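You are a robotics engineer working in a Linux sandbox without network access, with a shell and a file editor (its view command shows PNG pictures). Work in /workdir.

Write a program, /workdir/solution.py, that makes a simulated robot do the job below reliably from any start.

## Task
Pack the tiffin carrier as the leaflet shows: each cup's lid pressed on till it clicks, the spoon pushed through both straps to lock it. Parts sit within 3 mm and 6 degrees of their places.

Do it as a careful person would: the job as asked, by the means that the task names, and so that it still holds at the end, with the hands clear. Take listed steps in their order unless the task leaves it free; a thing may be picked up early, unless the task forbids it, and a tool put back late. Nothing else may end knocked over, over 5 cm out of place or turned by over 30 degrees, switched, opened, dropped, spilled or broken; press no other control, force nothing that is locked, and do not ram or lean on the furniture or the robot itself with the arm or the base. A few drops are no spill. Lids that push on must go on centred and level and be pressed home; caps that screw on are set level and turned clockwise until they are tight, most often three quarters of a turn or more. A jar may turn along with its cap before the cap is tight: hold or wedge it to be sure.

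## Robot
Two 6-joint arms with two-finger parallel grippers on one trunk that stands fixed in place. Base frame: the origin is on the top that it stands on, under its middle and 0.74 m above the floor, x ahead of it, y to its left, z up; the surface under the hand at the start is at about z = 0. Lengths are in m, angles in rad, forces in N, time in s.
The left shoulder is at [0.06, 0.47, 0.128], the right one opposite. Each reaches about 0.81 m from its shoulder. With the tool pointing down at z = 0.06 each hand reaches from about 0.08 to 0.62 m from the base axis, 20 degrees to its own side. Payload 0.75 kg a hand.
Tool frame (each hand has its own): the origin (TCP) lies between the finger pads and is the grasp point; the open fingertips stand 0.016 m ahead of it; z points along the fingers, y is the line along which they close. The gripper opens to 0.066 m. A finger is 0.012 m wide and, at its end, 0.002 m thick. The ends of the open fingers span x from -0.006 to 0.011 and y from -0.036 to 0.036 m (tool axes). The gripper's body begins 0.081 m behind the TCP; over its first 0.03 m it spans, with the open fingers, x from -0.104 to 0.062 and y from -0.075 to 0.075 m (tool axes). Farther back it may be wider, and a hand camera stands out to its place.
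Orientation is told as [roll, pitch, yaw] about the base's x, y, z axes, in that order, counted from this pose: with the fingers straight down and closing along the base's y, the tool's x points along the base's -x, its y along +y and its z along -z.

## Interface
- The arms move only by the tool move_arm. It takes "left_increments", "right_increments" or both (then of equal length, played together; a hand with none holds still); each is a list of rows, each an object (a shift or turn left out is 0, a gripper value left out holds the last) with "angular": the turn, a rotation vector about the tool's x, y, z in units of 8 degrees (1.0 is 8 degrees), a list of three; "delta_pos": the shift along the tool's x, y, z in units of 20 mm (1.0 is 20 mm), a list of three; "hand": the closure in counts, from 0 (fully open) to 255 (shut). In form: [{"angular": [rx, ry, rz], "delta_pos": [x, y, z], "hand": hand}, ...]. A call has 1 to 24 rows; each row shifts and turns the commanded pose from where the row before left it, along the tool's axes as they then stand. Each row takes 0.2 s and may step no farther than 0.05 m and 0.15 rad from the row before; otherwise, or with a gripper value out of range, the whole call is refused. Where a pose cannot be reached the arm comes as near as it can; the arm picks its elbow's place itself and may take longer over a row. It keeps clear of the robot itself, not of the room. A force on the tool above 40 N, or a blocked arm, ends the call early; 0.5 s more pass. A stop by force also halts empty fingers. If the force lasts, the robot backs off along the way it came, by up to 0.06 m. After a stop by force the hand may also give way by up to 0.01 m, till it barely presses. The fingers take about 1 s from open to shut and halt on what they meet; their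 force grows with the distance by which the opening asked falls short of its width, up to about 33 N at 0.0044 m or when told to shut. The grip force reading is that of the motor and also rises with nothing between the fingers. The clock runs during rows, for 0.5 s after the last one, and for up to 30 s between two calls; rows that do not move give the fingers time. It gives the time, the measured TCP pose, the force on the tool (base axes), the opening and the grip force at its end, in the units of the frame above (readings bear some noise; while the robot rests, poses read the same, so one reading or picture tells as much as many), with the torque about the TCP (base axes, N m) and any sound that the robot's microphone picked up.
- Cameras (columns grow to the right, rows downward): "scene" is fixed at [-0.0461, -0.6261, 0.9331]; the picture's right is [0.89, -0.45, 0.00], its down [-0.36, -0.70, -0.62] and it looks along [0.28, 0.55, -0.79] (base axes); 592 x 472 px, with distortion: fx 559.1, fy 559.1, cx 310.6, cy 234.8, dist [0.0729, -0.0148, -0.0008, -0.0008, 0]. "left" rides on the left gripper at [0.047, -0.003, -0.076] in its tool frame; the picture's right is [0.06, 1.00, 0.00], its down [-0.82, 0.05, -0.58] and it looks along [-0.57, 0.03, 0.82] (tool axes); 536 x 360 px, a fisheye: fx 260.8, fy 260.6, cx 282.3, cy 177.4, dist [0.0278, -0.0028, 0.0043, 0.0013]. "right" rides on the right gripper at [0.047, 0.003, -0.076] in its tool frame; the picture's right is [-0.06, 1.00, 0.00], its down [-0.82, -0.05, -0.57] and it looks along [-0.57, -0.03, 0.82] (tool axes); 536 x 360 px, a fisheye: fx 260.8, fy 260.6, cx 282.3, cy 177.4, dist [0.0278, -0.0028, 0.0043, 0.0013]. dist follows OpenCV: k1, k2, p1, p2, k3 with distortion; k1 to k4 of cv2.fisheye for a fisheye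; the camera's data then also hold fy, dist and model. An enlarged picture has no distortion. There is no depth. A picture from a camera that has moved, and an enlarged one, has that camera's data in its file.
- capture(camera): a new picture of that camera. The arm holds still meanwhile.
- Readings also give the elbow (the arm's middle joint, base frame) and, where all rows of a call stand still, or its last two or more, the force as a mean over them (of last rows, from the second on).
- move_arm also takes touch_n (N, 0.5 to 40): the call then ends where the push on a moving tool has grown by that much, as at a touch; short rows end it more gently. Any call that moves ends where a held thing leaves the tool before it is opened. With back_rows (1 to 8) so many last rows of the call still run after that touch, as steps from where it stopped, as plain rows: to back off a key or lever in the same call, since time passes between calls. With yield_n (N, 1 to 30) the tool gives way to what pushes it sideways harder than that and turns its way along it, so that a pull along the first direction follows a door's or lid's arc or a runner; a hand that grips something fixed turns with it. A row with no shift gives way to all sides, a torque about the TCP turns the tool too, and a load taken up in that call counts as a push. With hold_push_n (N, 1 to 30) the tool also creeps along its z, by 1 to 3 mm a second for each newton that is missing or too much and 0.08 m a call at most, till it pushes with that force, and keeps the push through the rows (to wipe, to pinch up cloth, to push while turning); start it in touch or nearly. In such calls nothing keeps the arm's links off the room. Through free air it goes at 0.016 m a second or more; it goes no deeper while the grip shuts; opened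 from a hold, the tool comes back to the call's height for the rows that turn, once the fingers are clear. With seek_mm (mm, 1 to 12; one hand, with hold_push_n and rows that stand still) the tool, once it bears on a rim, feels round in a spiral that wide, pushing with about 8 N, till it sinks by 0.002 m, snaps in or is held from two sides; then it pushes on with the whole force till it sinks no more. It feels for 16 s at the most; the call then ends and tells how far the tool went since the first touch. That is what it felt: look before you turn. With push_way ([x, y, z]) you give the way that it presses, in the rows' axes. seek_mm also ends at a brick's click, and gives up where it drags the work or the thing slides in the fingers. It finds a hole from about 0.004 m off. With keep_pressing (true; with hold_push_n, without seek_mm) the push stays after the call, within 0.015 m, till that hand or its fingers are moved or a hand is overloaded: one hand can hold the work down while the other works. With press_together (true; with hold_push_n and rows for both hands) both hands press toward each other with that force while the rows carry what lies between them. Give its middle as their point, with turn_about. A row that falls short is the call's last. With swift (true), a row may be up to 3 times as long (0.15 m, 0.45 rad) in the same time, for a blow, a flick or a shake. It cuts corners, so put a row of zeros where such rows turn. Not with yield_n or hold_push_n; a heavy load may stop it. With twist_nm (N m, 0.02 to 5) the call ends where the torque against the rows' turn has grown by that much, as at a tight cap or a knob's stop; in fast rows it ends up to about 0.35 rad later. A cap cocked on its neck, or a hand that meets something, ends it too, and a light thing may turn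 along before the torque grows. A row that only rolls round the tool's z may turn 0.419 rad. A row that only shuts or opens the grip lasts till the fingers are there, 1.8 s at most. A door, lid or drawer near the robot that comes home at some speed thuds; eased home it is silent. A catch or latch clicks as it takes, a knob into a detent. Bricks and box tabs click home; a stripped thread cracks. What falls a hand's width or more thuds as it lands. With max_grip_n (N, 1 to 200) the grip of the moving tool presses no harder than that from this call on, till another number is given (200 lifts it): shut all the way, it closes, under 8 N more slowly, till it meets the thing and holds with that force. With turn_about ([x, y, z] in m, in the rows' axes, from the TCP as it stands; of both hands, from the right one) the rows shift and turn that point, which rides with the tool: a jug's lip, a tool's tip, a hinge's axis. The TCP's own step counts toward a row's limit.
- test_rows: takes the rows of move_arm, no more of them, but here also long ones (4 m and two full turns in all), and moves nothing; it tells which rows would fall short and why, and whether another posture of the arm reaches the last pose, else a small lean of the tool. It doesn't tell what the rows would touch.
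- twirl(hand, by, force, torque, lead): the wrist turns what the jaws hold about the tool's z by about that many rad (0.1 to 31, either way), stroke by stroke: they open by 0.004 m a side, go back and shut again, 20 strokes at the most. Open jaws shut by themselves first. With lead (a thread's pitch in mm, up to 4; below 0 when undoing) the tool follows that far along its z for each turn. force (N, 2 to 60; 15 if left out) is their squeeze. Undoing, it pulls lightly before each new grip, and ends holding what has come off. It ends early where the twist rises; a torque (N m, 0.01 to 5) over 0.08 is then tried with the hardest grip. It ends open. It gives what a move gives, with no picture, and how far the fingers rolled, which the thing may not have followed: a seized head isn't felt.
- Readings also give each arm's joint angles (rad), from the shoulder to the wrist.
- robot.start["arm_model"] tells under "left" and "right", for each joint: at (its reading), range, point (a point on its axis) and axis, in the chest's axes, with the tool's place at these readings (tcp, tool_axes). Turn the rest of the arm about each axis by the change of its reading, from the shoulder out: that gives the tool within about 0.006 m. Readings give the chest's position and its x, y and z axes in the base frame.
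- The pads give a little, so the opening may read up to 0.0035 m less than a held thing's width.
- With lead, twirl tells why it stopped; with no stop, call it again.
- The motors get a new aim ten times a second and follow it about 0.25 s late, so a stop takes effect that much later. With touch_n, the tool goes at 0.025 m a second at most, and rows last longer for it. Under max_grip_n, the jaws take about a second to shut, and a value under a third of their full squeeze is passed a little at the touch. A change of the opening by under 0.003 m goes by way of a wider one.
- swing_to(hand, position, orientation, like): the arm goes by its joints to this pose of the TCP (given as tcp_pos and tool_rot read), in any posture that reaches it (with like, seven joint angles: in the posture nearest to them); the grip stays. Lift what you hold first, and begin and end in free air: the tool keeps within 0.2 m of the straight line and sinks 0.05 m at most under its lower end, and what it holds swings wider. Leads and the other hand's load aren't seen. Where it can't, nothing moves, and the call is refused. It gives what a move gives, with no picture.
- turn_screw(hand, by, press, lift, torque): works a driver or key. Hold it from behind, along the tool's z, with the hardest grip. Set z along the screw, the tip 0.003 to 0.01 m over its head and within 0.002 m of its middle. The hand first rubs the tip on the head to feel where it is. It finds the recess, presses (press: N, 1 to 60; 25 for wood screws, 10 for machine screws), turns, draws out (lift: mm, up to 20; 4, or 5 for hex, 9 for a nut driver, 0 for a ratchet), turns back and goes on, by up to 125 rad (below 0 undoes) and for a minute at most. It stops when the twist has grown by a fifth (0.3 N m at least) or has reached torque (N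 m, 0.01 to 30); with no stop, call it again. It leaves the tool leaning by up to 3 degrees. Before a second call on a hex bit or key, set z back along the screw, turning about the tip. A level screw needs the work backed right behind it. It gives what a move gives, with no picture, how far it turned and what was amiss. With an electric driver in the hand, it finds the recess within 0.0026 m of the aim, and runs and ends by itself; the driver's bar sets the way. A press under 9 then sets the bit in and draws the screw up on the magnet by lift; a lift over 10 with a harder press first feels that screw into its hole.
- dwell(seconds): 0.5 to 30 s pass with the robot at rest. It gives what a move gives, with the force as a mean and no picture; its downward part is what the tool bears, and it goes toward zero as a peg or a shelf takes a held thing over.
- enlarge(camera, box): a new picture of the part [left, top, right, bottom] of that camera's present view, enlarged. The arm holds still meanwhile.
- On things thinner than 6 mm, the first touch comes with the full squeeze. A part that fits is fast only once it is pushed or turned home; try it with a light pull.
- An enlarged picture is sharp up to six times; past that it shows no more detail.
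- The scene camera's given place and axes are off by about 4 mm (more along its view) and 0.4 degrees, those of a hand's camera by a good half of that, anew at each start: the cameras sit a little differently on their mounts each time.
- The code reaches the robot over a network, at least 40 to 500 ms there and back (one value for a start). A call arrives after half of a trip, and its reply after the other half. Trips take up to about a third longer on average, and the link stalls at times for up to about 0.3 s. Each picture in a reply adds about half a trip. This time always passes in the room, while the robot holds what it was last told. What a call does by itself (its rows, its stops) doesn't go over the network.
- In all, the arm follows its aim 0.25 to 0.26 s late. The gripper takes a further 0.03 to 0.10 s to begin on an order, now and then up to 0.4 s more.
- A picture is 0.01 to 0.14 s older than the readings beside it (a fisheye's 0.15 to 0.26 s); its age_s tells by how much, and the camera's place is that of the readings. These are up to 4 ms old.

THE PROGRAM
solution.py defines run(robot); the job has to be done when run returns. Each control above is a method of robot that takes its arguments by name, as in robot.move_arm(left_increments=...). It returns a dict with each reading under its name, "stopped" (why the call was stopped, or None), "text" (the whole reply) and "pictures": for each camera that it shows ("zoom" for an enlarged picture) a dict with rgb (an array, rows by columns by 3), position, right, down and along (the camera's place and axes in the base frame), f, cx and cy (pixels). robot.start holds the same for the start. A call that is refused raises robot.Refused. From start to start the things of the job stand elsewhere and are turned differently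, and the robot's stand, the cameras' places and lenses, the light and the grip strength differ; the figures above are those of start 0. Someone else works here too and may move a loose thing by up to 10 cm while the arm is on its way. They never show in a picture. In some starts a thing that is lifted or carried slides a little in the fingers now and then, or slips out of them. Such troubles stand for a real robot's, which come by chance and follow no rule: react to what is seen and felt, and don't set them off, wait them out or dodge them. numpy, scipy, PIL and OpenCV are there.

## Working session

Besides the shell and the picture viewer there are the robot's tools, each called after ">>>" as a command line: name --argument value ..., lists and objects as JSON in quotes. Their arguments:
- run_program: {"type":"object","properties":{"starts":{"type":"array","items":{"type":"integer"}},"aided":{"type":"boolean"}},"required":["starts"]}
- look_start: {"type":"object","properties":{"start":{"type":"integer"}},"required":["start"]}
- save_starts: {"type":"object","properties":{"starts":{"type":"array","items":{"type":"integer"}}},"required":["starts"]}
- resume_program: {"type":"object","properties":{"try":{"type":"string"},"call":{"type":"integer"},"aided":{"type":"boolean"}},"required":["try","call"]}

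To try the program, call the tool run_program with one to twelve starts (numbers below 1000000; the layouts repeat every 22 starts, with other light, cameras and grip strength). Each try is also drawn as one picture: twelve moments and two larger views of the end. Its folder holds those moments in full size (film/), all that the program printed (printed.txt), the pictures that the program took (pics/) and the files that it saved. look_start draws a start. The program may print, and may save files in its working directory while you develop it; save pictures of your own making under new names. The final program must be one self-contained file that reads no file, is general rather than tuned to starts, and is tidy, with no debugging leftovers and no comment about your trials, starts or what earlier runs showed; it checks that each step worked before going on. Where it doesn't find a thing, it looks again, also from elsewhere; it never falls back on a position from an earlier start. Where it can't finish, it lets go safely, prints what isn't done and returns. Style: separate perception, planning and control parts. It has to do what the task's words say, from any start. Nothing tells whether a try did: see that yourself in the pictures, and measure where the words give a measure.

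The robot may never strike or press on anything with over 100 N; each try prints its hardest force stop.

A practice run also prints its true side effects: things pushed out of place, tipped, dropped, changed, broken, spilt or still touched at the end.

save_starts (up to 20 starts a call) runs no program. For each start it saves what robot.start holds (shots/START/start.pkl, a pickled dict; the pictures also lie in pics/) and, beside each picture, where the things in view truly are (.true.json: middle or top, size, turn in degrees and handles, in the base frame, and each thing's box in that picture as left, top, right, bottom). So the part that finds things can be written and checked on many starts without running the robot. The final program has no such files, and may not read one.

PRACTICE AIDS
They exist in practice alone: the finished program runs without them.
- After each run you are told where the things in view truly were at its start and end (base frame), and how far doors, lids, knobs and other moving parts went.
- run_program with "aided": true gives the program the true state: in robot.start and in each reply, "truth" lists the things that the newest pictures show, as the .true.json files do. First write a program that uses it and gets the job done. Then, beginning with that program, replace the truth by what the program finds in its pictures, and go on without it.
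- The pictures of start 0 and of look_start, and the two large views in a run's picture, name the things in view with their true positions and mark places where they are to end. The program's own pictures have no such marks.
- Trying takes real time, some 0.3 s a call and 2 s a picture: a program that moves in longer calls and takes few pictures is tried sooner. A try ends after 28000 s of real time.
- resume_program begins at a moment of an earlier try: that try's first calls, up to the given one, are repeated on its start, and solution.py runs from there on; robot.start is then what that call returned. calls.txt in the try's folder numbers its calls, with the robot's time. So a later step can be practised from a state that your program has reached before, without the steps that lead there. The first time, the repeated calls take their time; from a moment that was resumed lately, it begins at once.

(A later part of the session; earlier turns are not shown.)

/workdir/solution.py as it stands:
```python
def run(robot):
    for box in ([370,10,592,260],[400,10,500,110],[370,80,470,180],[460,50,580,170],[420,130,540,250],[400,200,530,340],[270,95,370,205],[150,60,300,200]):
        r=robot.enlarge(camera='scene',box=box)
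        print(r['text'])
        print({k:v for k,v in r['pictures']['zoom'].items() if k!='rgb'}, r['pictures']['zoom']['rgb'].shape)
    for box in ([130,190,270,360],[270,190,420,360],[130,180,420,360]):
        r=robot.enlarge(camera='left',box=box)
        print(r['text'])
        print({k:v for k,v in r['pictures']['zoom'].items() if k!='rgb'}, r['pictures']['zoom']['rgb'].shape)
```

View /workdir/runs/003_start0/film.png

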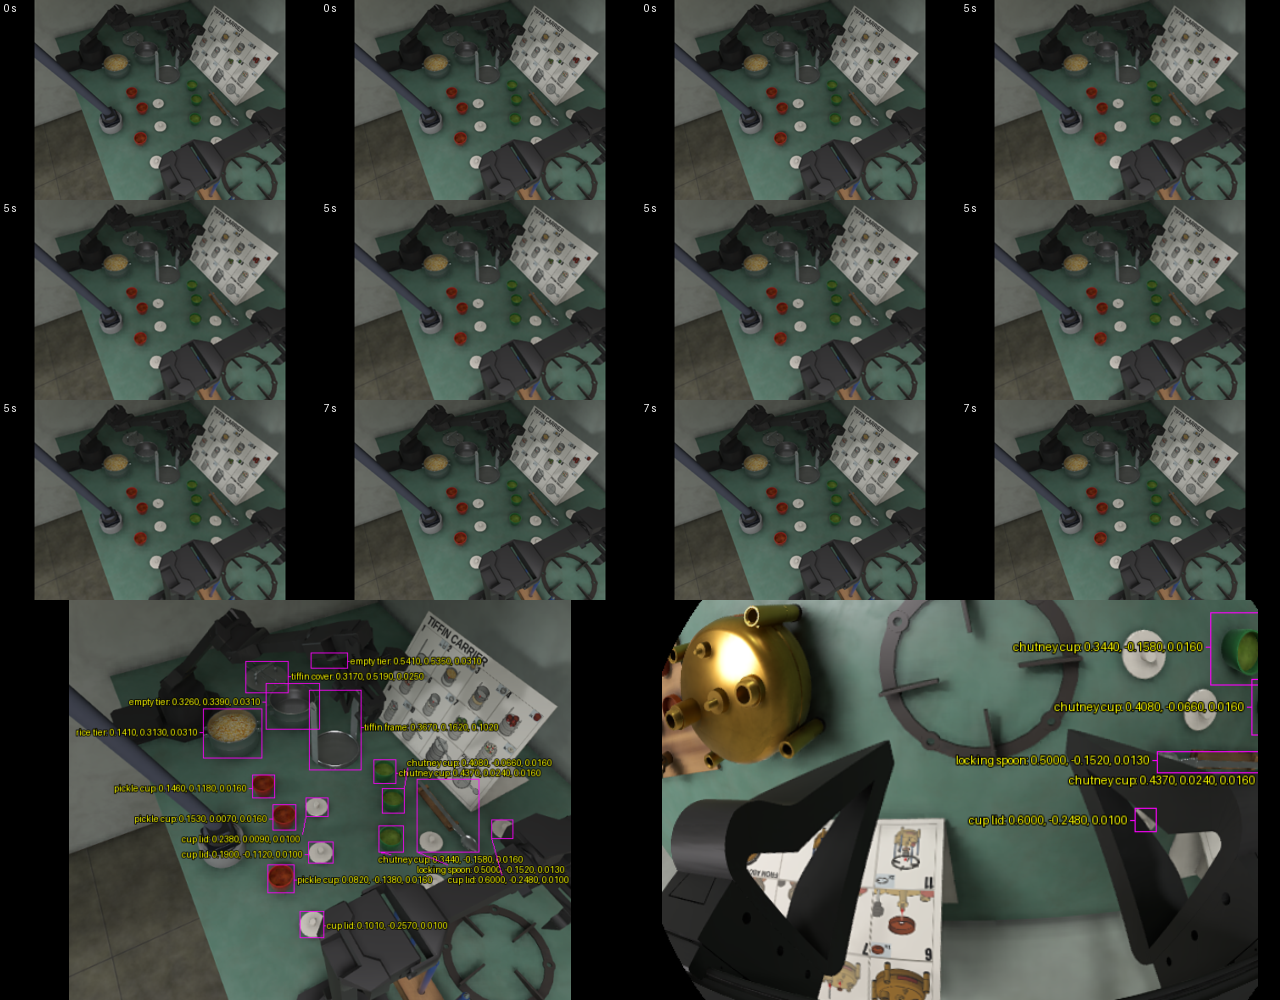

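View /workdir/runs/003_start0/pics/001_zoom.png

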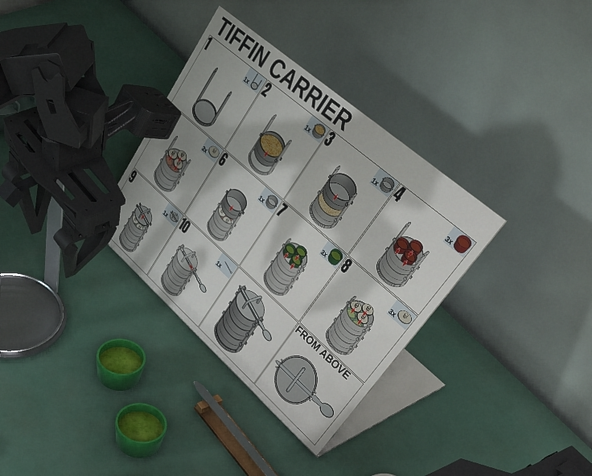

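```bash
cd /workdir; mkdir -p tools v; cat > tools/mont.py <<'E'
import sys,cv2,numpy as np
def mont(ims,cols,scale=1.0,labels=None):
    ims=[cv2.resize(i,None,fx=scale,fy=scale,interpolation=cv2.INTER_AREA if scale<1 else cv2.INTER_CUBIC) for i in ims]
    h=max(i.shape[0] for i in ims); w=max(i.shape[1] for i in ims)
    rows=(len(ims)+cols-1)//cols
    out=np.zeros((rows*h,cols*w,3),np.uint8)
    for k,i in enumerate(ims):
        if i.ndim==2: i=cv2.cvtColor(i,cv2.COLOR_GRAY2BGR)
        i=i.copy()
        if labels: cv2.putText(i,labels[k],(3,14),0,0.45,(0,255,255),1)
        out[(k//cols)*h:(k//cols)*h+i.shape[0],(k%cols)*w:(k%cols)*w+i.shape[1]]=i
    return out
if __name__=='__main__':
    out,cols,scale=sys.argv[1],int(sys.argv[2]),float(sys.argv[3])
    fs=sys.argv[4:]
    cv2.imwrite(out,mont([cv2.imread(f) for f in fs],cols,scale,['/'.join(f.split('/')[-3::2])[-24:-4] for f in fs]))
E
ls runs/003_start0/pics | tail -4; P=runs/003_start0/pics; python3 tools/mont.py v/a.png 2 1 $P/00{2,3,4,5}_zoom.png;python3 tools/mont.py v/b.png 2 1 $P/00{6,7,8}_zoom.png $P/011_zoom.png
```

```text
011_zoom.json
011_zoom.png
012_zoom.json
012_zoom.png
```

View /workdir/v/a.png

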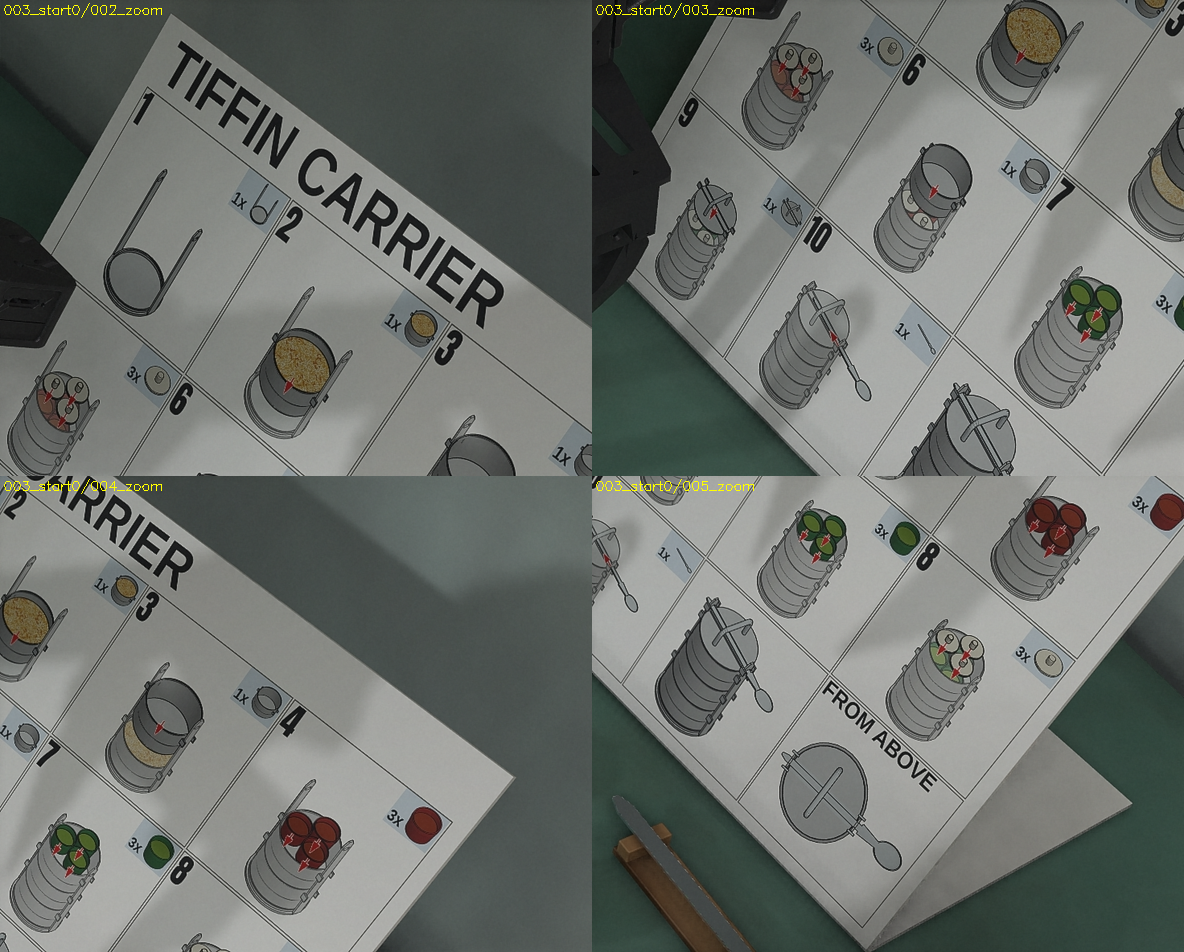

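View /workdir/v/b.png

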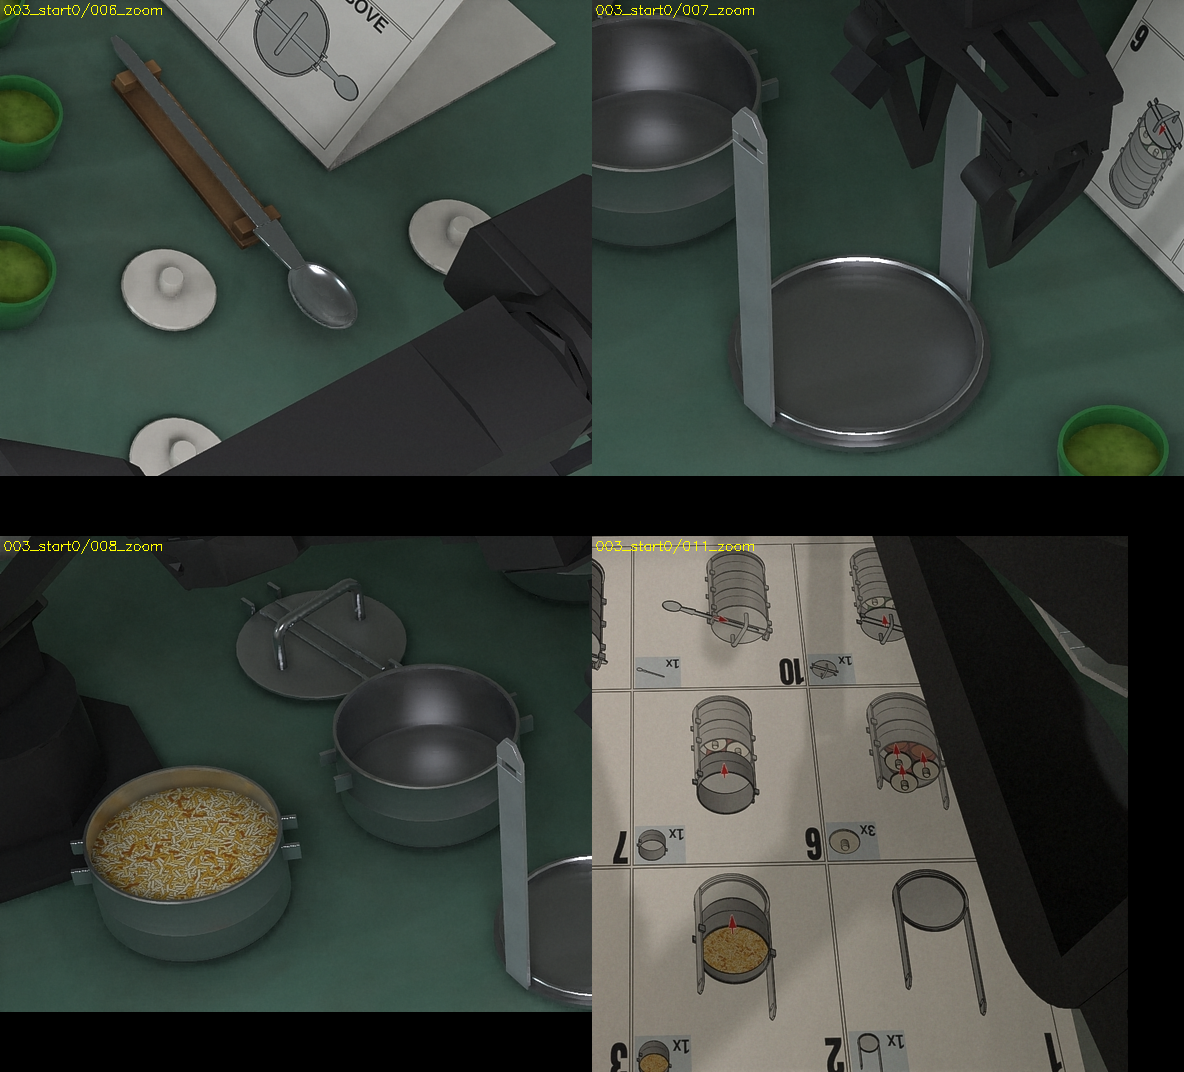

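```bash
cd /workdir; python3 tools/mont.py v/a.png 3 1 $(for s in 1 2 3 5 6 7 8 9 11; do echo shots/$s/pics/000_scene.png; done); python3 tools/mont.py v/b.png 3 1 $(for s in 12 14 16 17 19 20 21 22 26; do echo shots/$s/pics/000_scene.png; done); python3 -c "
import pickle,json
for s in range(40):
    try: st=pickle.load(open(f'shots/{s}/start.pkl','rb'))
    except: continue
    p=st['pictures']['scene'];l=st['pictures']['left']
    t=json.load(open(f'shots/{s}/pics/000_scene.true.json'))['things']
    sz={x['name']:(x['size'],x['foot_top_z']) for x in t}
    print(s,st['left_tcp_pos'],st['right_tcp_pos'],st['chest position'][2],p['position'],p['f'],p['rgb'].shape[:2],l['f'],l['rgb'].shape[:2],st['arm_model']['left']['point'][1], sz['tiffin frame'][1], hash(str(sorted((k,v[0]) for k,v in sz.items())))%1000)
"
```

```text
0 [0.3519, 0.044, 0.2307] [0.3958, -0.4696, 0.2242] 0.128 [-0.0461 -0.6261  0.9331] 559.1 (472, 592) 260.8 (360, 536) [0.06, 0.47, 0.0] [0.0, 0.203] 790
1 [0.3521, 0.0417, 0.23] [0.3959, -0.47, 0.2046] 0.128 [ 0.1933 -0.6607  0.9199] 496.6 (472, 592) 260.8 (360, 536) [0.06, 0.47, 0.0] [0.0, 0.203] 790
2 [0.3128, 0.1659, 0.2886] [0.397, -0.4706, 0.2846] 0.1278 [-0.3294 -0.4448  0.8522] 610.3 (472, 592) 260.8 (360, 536) [0.06, 0.47, 0.0] [0.0, 0.203] 790
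3 [0.3463, 0.3813, 0.2563] [0.2895, -0.0202, 0.2307] 0.128 [-0.5316 -0.4227  0.8796] 649.1 (472, 592) 260.8 (360, 536) [0.06, 0.47, 0.0] [0.0, 0.203] 790
5 [0.3115, 0.1683, 0.2318] [0.3959, -0.4696, 0.229] 0.128 [-0.0123 -0.4581  1.0442] 614.4 (472, 592) 260.8 (360, 536) [0.06, 0.47, 0.0] [0.0, 0.203] 790
6 [0.3269, 0.1364, 0.2317] [0.3958, -0.4699, 0.2253] 0.128 [-0.1183 -0.5553  0.909 ] 493.6 (472, 592) 260.8 (360, 536) [0.06, 0.47, 0.0] [0.0, 0.203] 790
7 [0.3383, 0.1071, 0.2304] [0.3958, -0.4704, 0.227] 0.1282 [-0.3939 -0.4723  0.8275] 626.3 (472, 592) 260.8 (360, 536) [0.06, 0.47, 0.0] [0.0, 0.203] 790
8 [0.3707, 0.2993, 0.2329] [0.2893, -0.0214, 0.2306] 0.1281 [-0.171  -0.4012  1.3206] 649.1 (472, 592) 260.8 (360, 536) [0.06, 0.47, 0.0] [0.0, 0.203] 790
9 [0.3471, 0.2342, 0.2319] [0.2898, -0.0173, 0.2299] 0.1279 [-0.0168 -0.3779  0.8916] 514.8 (472, 592) 260.8 (360, 536) [0.06, 0.47, 0.0] [0.0, 0.203] 790
10 [0.3189, 0.1553, 0.2318] [0.3958, -0.4704, 0.2264] 0.1281 [-0.1393 -0.5662  0.8665] 549.7 (472, 592) 260.8 (360, 536) [0.06, 0.47, 0.0] [0.0, 0.203] 790
11 [0.3527, 0.3802, 0.2949] [0.2898, -0.001, 0.2304] 0.1281 [-0.065  -0.1647  0.9659] 528.6 (472, 592) 260.8 (360, 536) [0.06, 0.47, 0.0] [0.0, 0.203] 790
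12 [0.3958, 0.4163, 0.2869] [0.3958, -0.47, 0.2051] 0.1279 [-0.2566 -0.6336  0.7985] 466.3 (472, 592) 260.8 (360, 536) [0.06, 0.47, 0.0] [0.0, 0.203] 790
13 [0.335, 0.1157, 0.2314] [0.3963, -0.4706, 0.2269] 0.128 [-0.0808 -0.4138  1.0124] 589.5 (472, 592) 260.8 (360, 536) [0.06, 0.47, 0.0] [0.0, 0.203] 790
14 [0.3097, 0.1723, 0.232] [0.4009, -0.1201, 0.23] 0.128 [-0.5013 -0.9011  1.2316] 649.1 (472, 592) 260.8 (360, 536) [0.06, 0.47, 0.0] [0.0, 0.203] 790
15 [0.3476, 0.3266, 0.2327] [0.3959, -0.4702, 0.2283] 0.1281 [ 0.0058 -0.4596  1.045 ] 583.9 (472, 592) 260.8 (360, 536) [0.06, 0.47, 0.0] [0.0, 0.203] 790
16 [0.3467, 0.387, 0.3068] [0.396, -0.4702, 0.2047] 0.128 [-0.3352 -0.4287  0.9026] 649.1 (472, 592) 260.8 (360, 536) [0.06, 0.47, 0.0] [0.0, 0.203] 790
17 [0.2894, 0.0218, 0.23] [0.2035, -0.2068, 0.3424] 0.128 [ 0.1932 -0.8151  0.6848] 517.1 (472, 592) 260.8 (360, 536) [0.06, 0.47, 0.0] [0.0, 0.203] 790
18 [0.3457, 0.0775, 0.2311] [0.396, -0.4697, 0.2285] 0.1281 [-0.2203 -0.5989  0.8421] 537.7 (472, 592) 260.8 (360, 536) [0.06, 0.47, 0.0] [0.0, 0.203] 790
19 [0.342, 0.0923, 0.2318] [0.3964, -0.4709, 0.228] 0.128 [-0.1002 -0.4427  1.0109] 531.4 (472, 592) 260.8 (360, 536) [0.06, 0.47, 0.0] [0.0, 0.203] 790
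20 [0.3498, 0.0577, 0.231] [0.3963, -0.471, 0.2274] 0.1281 [-0.0622 -0.598   0.8278] 534.8 (472, 592) 260.8 (360, 536) [0.06, 0.47, 0.0] [0.0, 0.203] 790
21 [0.2982, 0.3795, 0.2626] [0.396, -0.4696, 0.2046] 0.1279 [-0.2246 -1.0061  1.5561] 649.1 (472, 592) 260.8 (360, 536) [0.06, 0.47, 0.0] [0.0, 0.203] 790
22 [0.2895, 0.0196, 0.231] [0.3956, -0.4695, 0.2237] 0.1279 [-0.2769 -0.5264  0.8962] 540.4 (472, 592) 260.8 (360, 536) [0.06, 0.47, 0.0] [0.0, 0.203] 790
23 [0.2891, 0.0252, 0.2303] [0.214, -0.1962, 0.2324] 0.1282 [ 0.1249 -0.5914  0.9472] 514.3 (472, 592) 260.8 (360, 536) [0.06, 0.47, 0.0] [0.0, 0.203] 790
24 [0.3268, 0.1364, 0.2629] [0.3963, -0.4705, 0.2587] 0.128 [-0.6321 -1.201   1.0484] 649.1 (472, 592) 260.8 (360, 536) [0.06, 0.47, 0.0] [0.0, 0.203] 790
25 [0.3306, 0.3576, 0.2922] [0.3524, -0.0377, 0.2299] 0.128 [-0.1209 -0.1726  0.9067] 486.3 (472, 592) 260.8 (360, 536) [0.06, 0.47, 0.0] [0.0, 0.203] 790
26 [0.3496, 0.2308, 0.2324] [0.2828, -0.0645, 0.2309] 0.128 [-0.0907 -0.2701  0.9745] 445.5 (472, 592) 260.8 (360, 536) [0.06, 0.47, 0.0] [0.0, 0.203] 790
27 [0.3186, 0.1552, 0.2594] [0.3962, -0.4695, 0.2567] 0.1279 [ 0.0473 -0.6686  0.8802] 499.1 (472, 592) 260.8 (360, 536) [0.06, 0.47, 0.0] [0.0, 0.203] 790
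28 [0.3473, 0.2329, 0.2329] [0.3956, -0.4698, 0.2268] 0.1281 [-0.2778 -0.5285  0.8172] 649.1 (472, 592) 260.8 (360, 536) [0.06, 0.47, 0.0] [0.0, 0.203] 790
29 [0.3416, 0.0948, 0.2302] [0.3958, -0.4705, 0.227] 0.128 [-0.2124 -0.4752  0.9654] 624.3 (472, 592) 260.8 (360, 536) [0.06, 0.47, 0.0] [0.0, 0.203] 790
30 [0.3286, 0.2593, 0.2614] [0.2893, -0.0241, 0.2305] 0.128 [-0.306  -0.3908  0.7055] 597.2 (472, 592) 260.8 (360, 536) [0.06, 0.47, 0.0] [0.0, 0.203] 790
31 [0.282, 0.2149, 0.3111] [0.2883, -0.033, 0.2299] 0.1279 [-0.3691 -0.5311  1.5994] 649.1 (472, 592) 260.8 (360, 536) [0.06, 0.47, 0.0] [0.0, 0.203] 790
32 [0.2694, 0.1086, 0.2832] [0.3968, -0.4702, 0.2772] 0.1279 [-0.1906 -0.3958  0.966 ] 565.5 (472, 592) 260.8 (360, 536) [0.06, 0.47, 0.0] [0.0, 0.203] 790
33 [0.2605, 0.3282, 0.3611] [0.2895, -0.0151, 0.231] 0.128 [0.0632 0.3111 1.1538] 533.5 (472, 592) 260.8 (360, 536) [0.06, 0.47, 0.0] [0.0, 0.203] 790
34 [0.3701, 0.4246, 0.2908] [0.3959, -0.4702, 0.205] 0.128 [-0.5108 -0.6718  1.1486] 649.1 (472, 592) 260.8 (360, 536) [0.06, 0.47, 0.0] [0.0, 0.203] 790
35 [0.2844, 0.059, 0.2808] [0.3966, -0.4704, 0.2762] 0.1281 [-0.2675 -0.5112  0.826 ] 636.7 (472, 592) 260.8 (360, 536) [0.06, 0.47, 0.0] [0.0, 0.203] 790
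36 [0.3086, 0.175, 0.2543] [0.3925, -0.1462, 0.23] 0.128 [-0.1029 -0.4414  1.2845] 649.1 (472, 592) 260.8 (360, 536) [0.06, 0.47, 0.0] [0.0, 0.203] 790
37 [0.2821, 0.2139, 0.3249] [0.3955, -0.4699, 0.2043] 0.128 [-0.4496 -0.682   1.1013] 649.1 (472, 592) 260.8 (360, 536) [0.06, 0.47, 0.0] [0.0, 0.203] 790
38 [0.3424, 0.346, 0.3036] [0.2894, -0.0172, 0.2304] 0.128 [-0.0431 -0.3607  0.8364] 498.4 (472, 592) 260.8 (360, 536) [0.06, 0.47, 0.0] [0.0, 0.203] 790
39 [0.396, 0.4704, 0.2284] [0.3979, -0.3466, 0.2325] 0.1281 [-0.0052 -0.4474  1.0159] 459.0 (472, 592) 260.8 (360, 536) [0.06, 0.47, 0.0] [0.0, 0.203] 790
```

View /workdir/v/a.png

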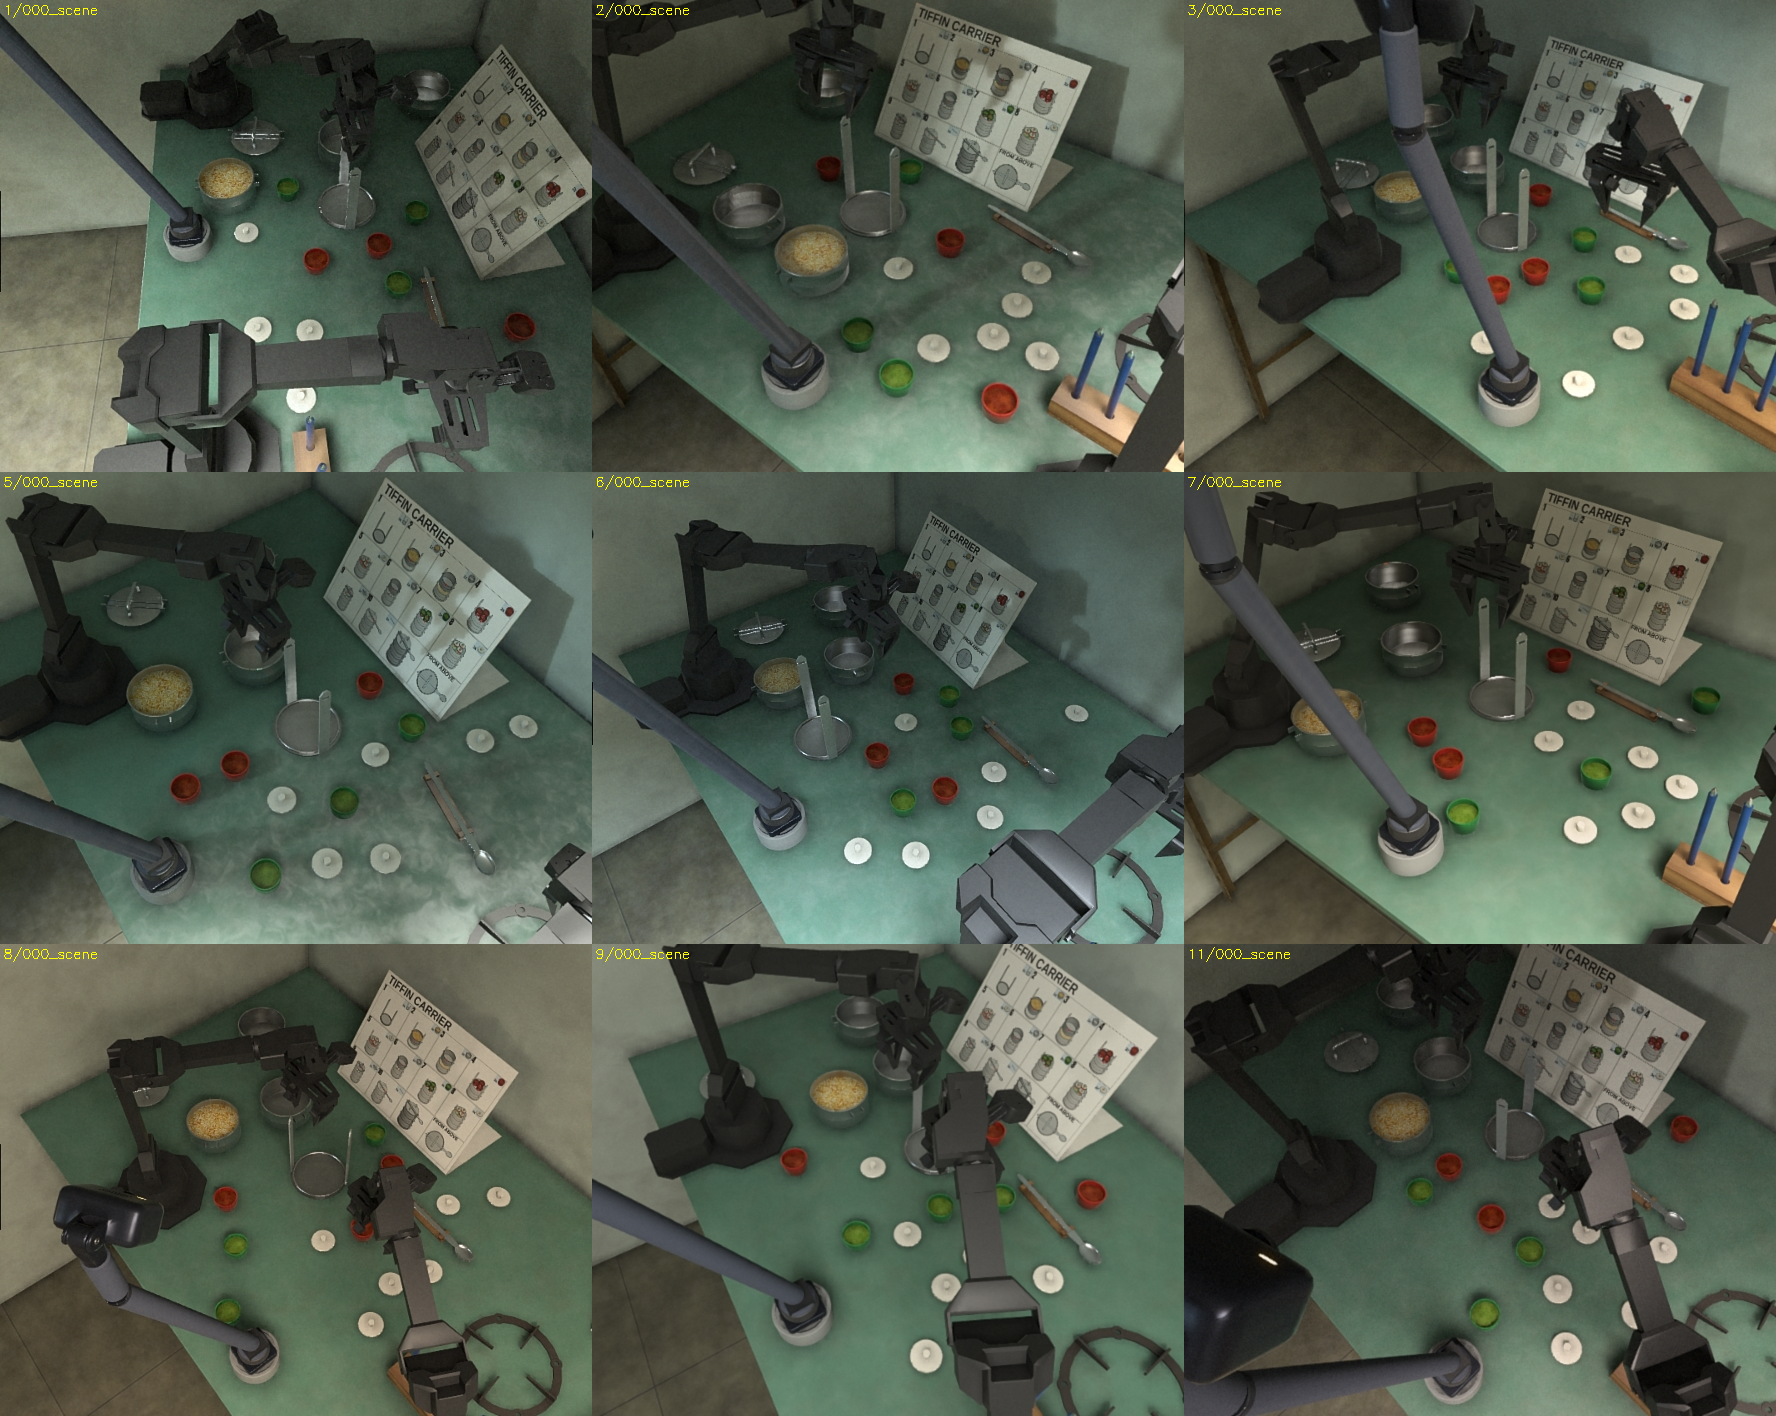

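View /workdir/v/b.png

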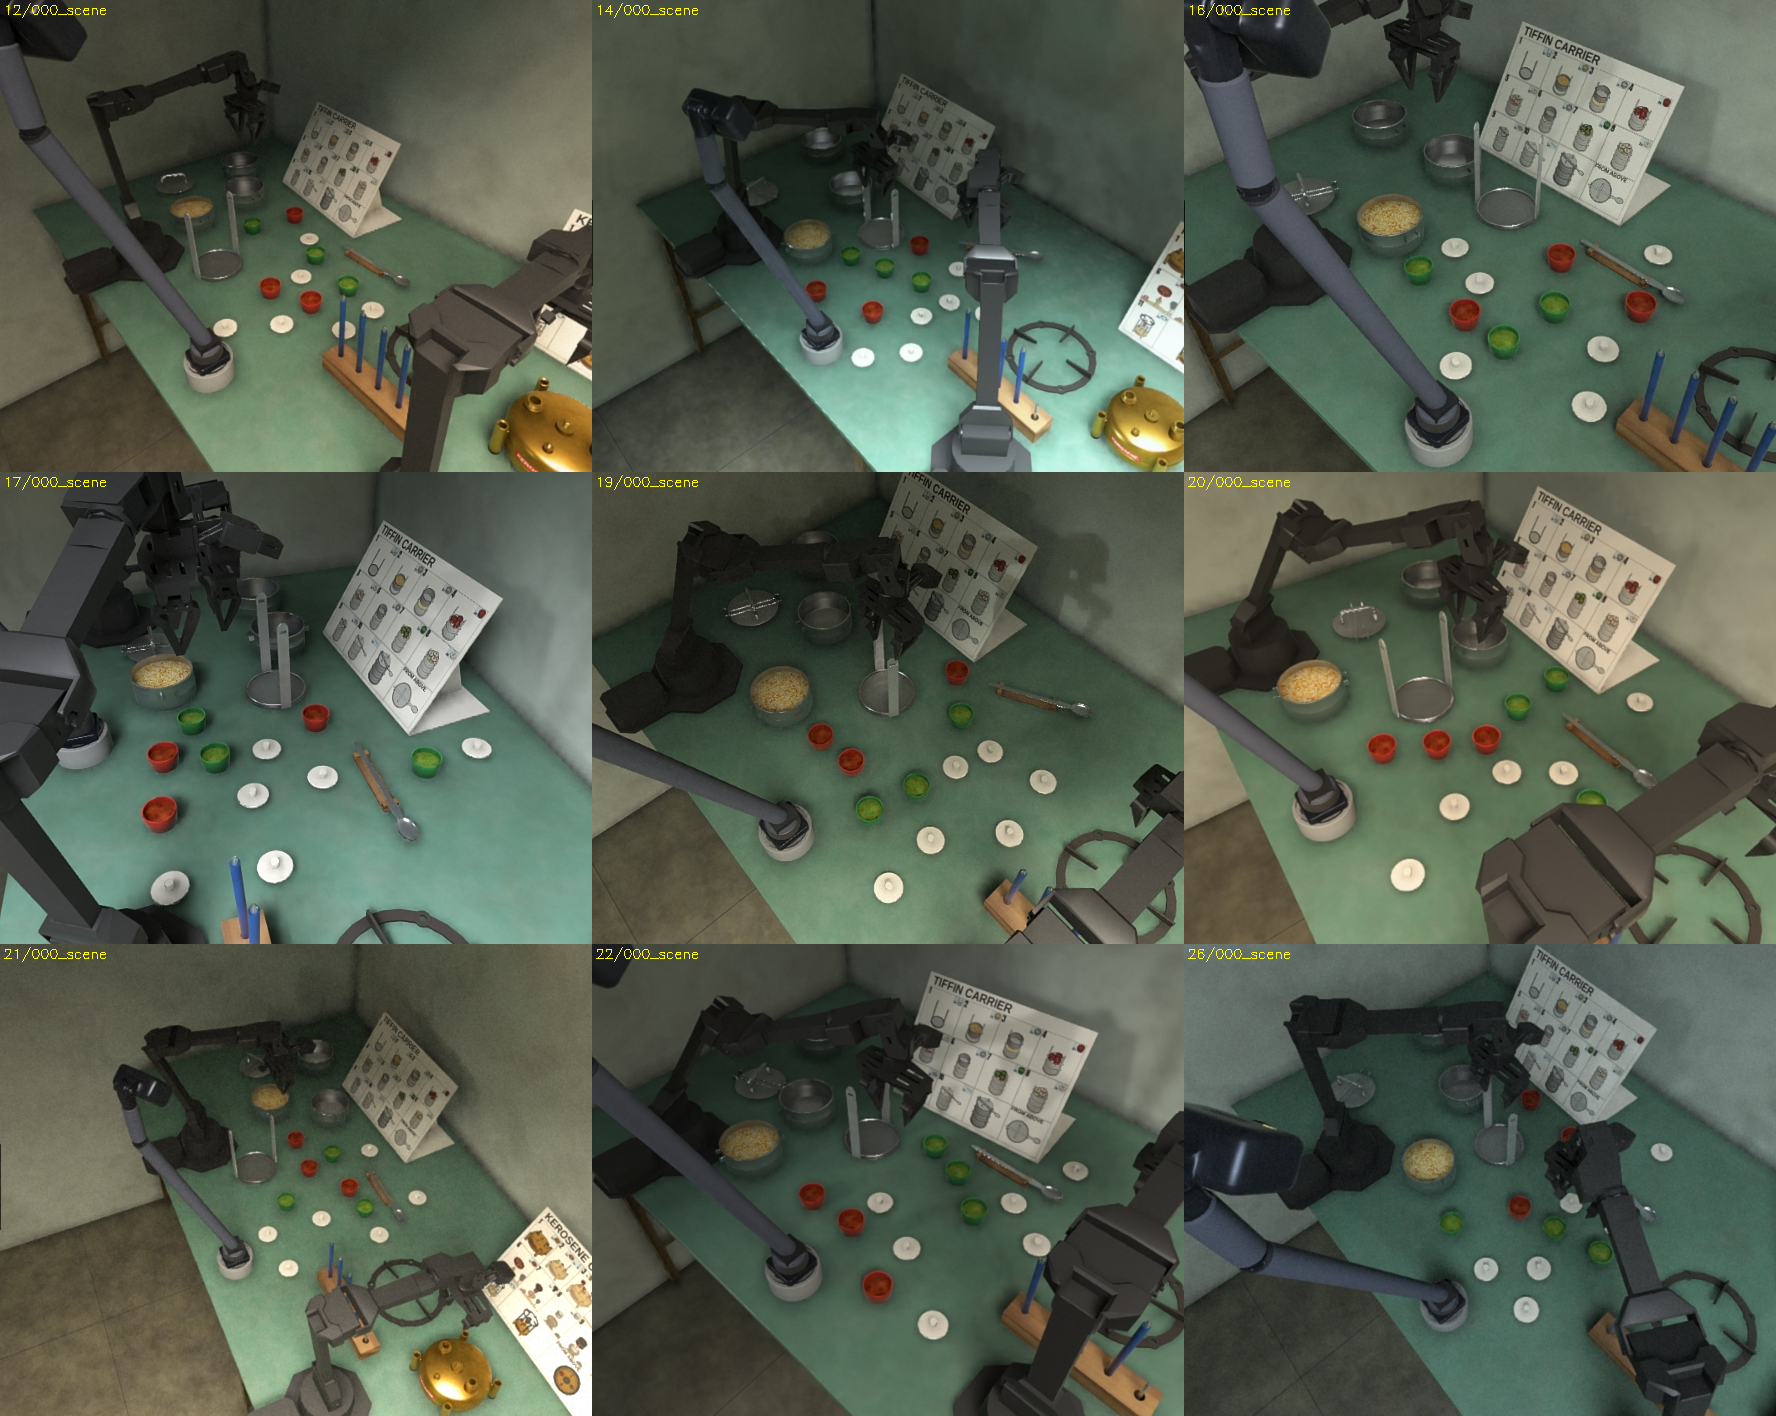

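```bash
cd /workdir; mkdir -p exp; cat > exp/base.py <<'E'
import numpy as np, pickle, time
from scipy.spatial.transform import Rotation as Rot
R0=np.diag([-1.,1,-1])
def rotm(rpy): return Rot.from_euler('xyz',rpy).as_matrix()@R0
LOG=[]
def call(robot,name,**kw):
    t=time.time()
    r=getattr(robot,name)(**kw)
    d={k:v for k,v in r.items() if k!='pictures'}
    d['pictures']={c:{k:v for k,v in p.items() if k!='rgb'} for c,p in r.get('pictures',{}).items()}
    LOG.append((name,kw,d,time.time()-t))
    return r
def save(robot):
    pickle.dump((robot.start,LOG),open('log.pkl','wb'))
def rows(p0,Ra,p1,Rb,step=0.03,turn=0.12,n=None):
    rv=Rot.from_matrix(Ra.T@Rb).as_rotvec()
    n=n or max(1,int(np.ceil(max(np.linalg.norm(p1-p0)/step,np.linalg.norm(rv)/turn))))
    out=[];R=Ra
    for i in range(n):
        out.append(dict(delta_pos=(R.T@(p1-p0)/n/0.02).tolist(),angular=(np.degrees(rv/n)/8).tolist()))
        R=R@Rot.from_rotvec(rv/n).as_matrix()
    return out
E
cat exp/base.py > solution.py; cat >> solution.py <<'E'
def run(robot):
    np.set_printoptions(precision=4,suppress=True,linewidth=200)
    s=robot.start
    def show(tag,r): print(tag,r['time'],r['left_tcp_pos'],r['left_tool_rot'],r['left_force'],r['left_grip_width'],r['stopped'],list(r.get('pictures',{})),round(LOG[-1][3],2))
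    r=call(robot,'move_arm',left_increments=[{'delta_pos':[0,0,0]}]); print(r['text']); print(r.keys())
    for i in range(3): show('zero',call(robot,'move_arm',left_increments=[{'delta_pos':[0,0,0]}]))
    show('up40',call(robot,'move_arm',left_increments=[{'delta_pos':[1,0,-1]}]*2))
    show('dwell',call(robot,'dwell',seconds=1))
    for i in range(6): show('y+1',call(robot,'move_arm',left_increments=[{'delta_pos':[0,0.05,0]}]))
    for i in range(8): show('y-1',call(robot,'move_arm',left_increments=[{'delta_pos':[0,-0.05,0]}]))
    for i in range(8): show('z+1',call(robot,'move_arm',left_increments=[{'delta_pos':[0,0,0.05]}]))
    show('back',call(robot,'move_arm',left_increments=[{'delta_pos':[1,0,1]}]*3))
    show('dwell',call(robot,'dwell',seconds=1))
    for h in (50,100,150,200,255,0): show('h%d'%h,call(robot,'move_arm',left_increments=[{'hand':h}]))
    r=call(robot,'test_rows',left_increments=[{'delta_pos':[-20,0,0]}]); print(r)
    r=call(robot,'swing_to',hand='left',position=[0.35,0.45,0.28],orientation=[0,0,0]); print(r['text'])
    show('zero',call(robot,'move_arm',left_increments=[{'delta_pos':[0,0,0]}]))
    r=call(robot,'capture',camera='left'); print(r['text'],r.keys(),LOG[-1][3])
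    r=call(robot,'capture',camera='scene'); print(r['text'],r.keys(),LOG[-1][3])
    r=call(robot,'enlarge',camera='scene',box=[100,100,200,180]); print(r['text'],r.keys(),LOG[-1][3])
    r=call(robot,'enlarge',camera='left',box=[100,100,200,180]); print(r['text'],r.keys(),LOG[-1][3])
    save(robot)
E
```

```text
(no output)
```

>>> run_program --starts '[0]' --aided true

```text
start 0: the program ran to its end; ended at 52 s after 43 calls; force stops 0; side effects: none; picture: runs/004_start0/film.png
truly, at the start (base frame, m): tiffin frame middle [0.367, 0.162, 0.102], turned -167.0 degrees; rice tier middle [0.141, 0.313, 0.031], turned -17.0 degrees; empty tier middle [0.326, 0.339, 0.031], turned -1.0 degrees; pickle cup middle [0.153, 0.007, 0.016], turned 91.0 degrees; pickle cup middle [0.082, -0.138, 0.016], turned -6.0 degrees; pickle cup middle [0.146, 0.118, 0.016], turned 99.0 degrees; empty tier middle [0.541, 0.535, 0.031], turned -83.0 degrees; chutney cup middle [0.437, 0.024, 0.016], turned -26.0 degrees; chutney cup middle [0.344, -0.158, 0.016], turned 4.0 degrees; chutney cup middle [0.408, -0.066, 0.016], turned -105.0 degrees; tiffin cover middle [0.317, 0.519, 0.025], turned -70.0 degrees; locking spoon middle [0.5, -0.152, 0.013], turned -90.0 degrees; cup lid middle [0.101, -0.257, 0.01], turned -63.0 degrees; cup lid middle [0.19, -0.112, 0.01], turned 3.0 degrees; cup lid middle [0.6, -0.248, 0.01], turned 70.0 degrees; cup lid middle [0.238, 0.009, 0.01], turned -177.0 degrees
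truly, at the end (base frame, m): tiffin frame middle [0.367, 0.164, 0.102], turned -168.0 degrees; rice tier middle [0.141, 0.313, 0.031], turned -17.0 degrees; empty tier middle [0.326, 0.339, 0.031], turned -1.0 degrees; pickle cup middle [0.153, 0.007, 0.016], turned 91.0 degrees; pickle cup middle [0.082, -0.138, 0.016], turned -6.0 degrees; pickle cup middle [0.146, 0.118, 0.016], turned 99.0 degrees; empty tier middle [0.541, 0.535, 0.031], turned -83.0 degrees; chutney cup middle [0.437, 0.024, 0.016], turned -26.0 degrees; chutney cup middle [0.344, -0.158, 0.016], turned 4.0 degrees; chutney cup middle [0.408, -0.066, 0.016], turned -105.0 degrees; tiffin cover middle [0.317, 0.519, 0.025], turned -70.0 degrees; locking spoon middle [0.5, -0.152, 0.013], turned -90.0 degrees; cup lid middle [0.101, -0.257, 0.01], turned -63.0 degrees; cup lid middle [0.19, -0.112, 0.01], turned 3.0 degrees; cup lid middle [0.6, -0.248, 0.01], turned 70.0 degrees; cup lid middle [0.238, 0.009, 0.01], turned -177.0 degrees
4, 0.032], 'yaw': -26.0, 'tilt': 0, 'foot_top_z': [0.0, 0.032]}, {'name': 'chutney cup', 'centre': [0.344, -0.158, 0.016], 'size': [0.054, 0.054, 0.032], 'yaw': 4.0, 'tilt': 0, 'foot_top_z': [0.0, 0.032]}, {'name': 'chutney cup', 'centre': [0.408, -0.066, 0.016], 'size': [0.054, 0.054, 0.032], 'yaw': -105.0, 'tilt': 0, 'foot_top_z': [0.0, 0.032]}, {'name': 'tiffin cover', 'centre': [0.317, 0.519, 0.025], 'size': [0.148, 0.129, 0.05], 'yaw': -70.0, 'tilt': 0, 'foot_top_z': [0.0, 0.05]}, {'name': 'locking spoon', 'centre': [0.5, -0.152, 0.013], 'size': [0.239, 0.031, 0.006], 'yaw': -90.0, 'tilt': 0, 'foot_top_z': [0.01, 0.017]}, {'name': 'cup lid', 'centre': [0.101, -0.257, 0.01], 'size': [0.054, 0.054, 0.02], 'yaw': -63.0, 'tilt': 0, 'foot_top_z': [0.0, 0.02]},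 {'name': 'cup lid', 'centre': [0.19, -0.112, 0.01], 'size': [0.054, 0.054, 0.02], 'yaw': 3.0, 'tilt': 0, 'foot_top_z': [0.0, 0.02]}, {'name': 'cup lid', 'centre': [0.6, -0.248, 0.01], 'size': [0.054, 0.054, 0.02], 'yaw': 70.0, 'tilt': 0, 'foot_top_z': [0.0, 0.02]}, {'name': 'cup lid', 'centre': [0.238, 0.009, 0.01], 'size': [0.054, 0.054, 0.02], 'yaw': -177.0, 'tilt': 0, 'foot_top_z': [0.0, 0.02]}], 'pictures': {}}
time: 48.5
left_tcp_pos: [0.3558, 0.4489, 0.2719]
left_tool_rot: [0.005, 0.023, -0.004]
left_force: [13.8, -1.8, 6.5]
left_wrist_torque: [0.05, -0.41, 0.07]
left_grip_width: 0.0655
left_grasp_force: 0.0
left_joint angles: [0.075, -0.185, 0.0, 1.63, -0.003, 1.721, 0.07]
left_elbow: [0.0629, 0.47, 0.434]
right_tcp_pos: [0.3956, -0.4692, 0.2235]
right_tool_rot: [-0.002, 0.011, 0.0]
right_force: [0.5, 0.1, 0.6]
right_wrist_torque: [0.02, 0.04, -0.04]
right_grip_width: 0.066
right_grasp_force: 0.0
right_joint angles: [0.003, -0.073, 0.0, 1.672, -0.002, 1.553, 0.002]
right_elbow: [0.098, -0.47, 0.432]
chest position: [0.0002, -0.0, 0.128]
chest axes: [[1.0, 0.0001, 0.0], [-0.0001, 1.0, 0.0], [0.0, 0.0, 1.0]]
zero 49.6 [0.3551, 0.4493, 0.2718] [0.005, 0.023, -0.002] [13.0, -1.9, 6.0] 0.0655 None [] 0.98
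taken dict_keys(['stopped', 'text', 'taken', 'truth', 'pictures']) 1.37080717086792
taken dict_keys(['stopped', 'text', 'taken', 'truth', 'pictures']) 1.0808055400848389
5.98 times; it has an f, cx and cy of its own dict_keys(['stopped', 'text', '5.98 times; it has an f, cx and cy of its own', 'truth', 'pictures']) 1.1575922966003418
3.89 times; it has an f, cx and cy of its own dict_keys(['stopped', 'text', '3.89 times; it has an f, cx and cy of its own', 'truth', 'pictures']) 1.3445336818695068
```

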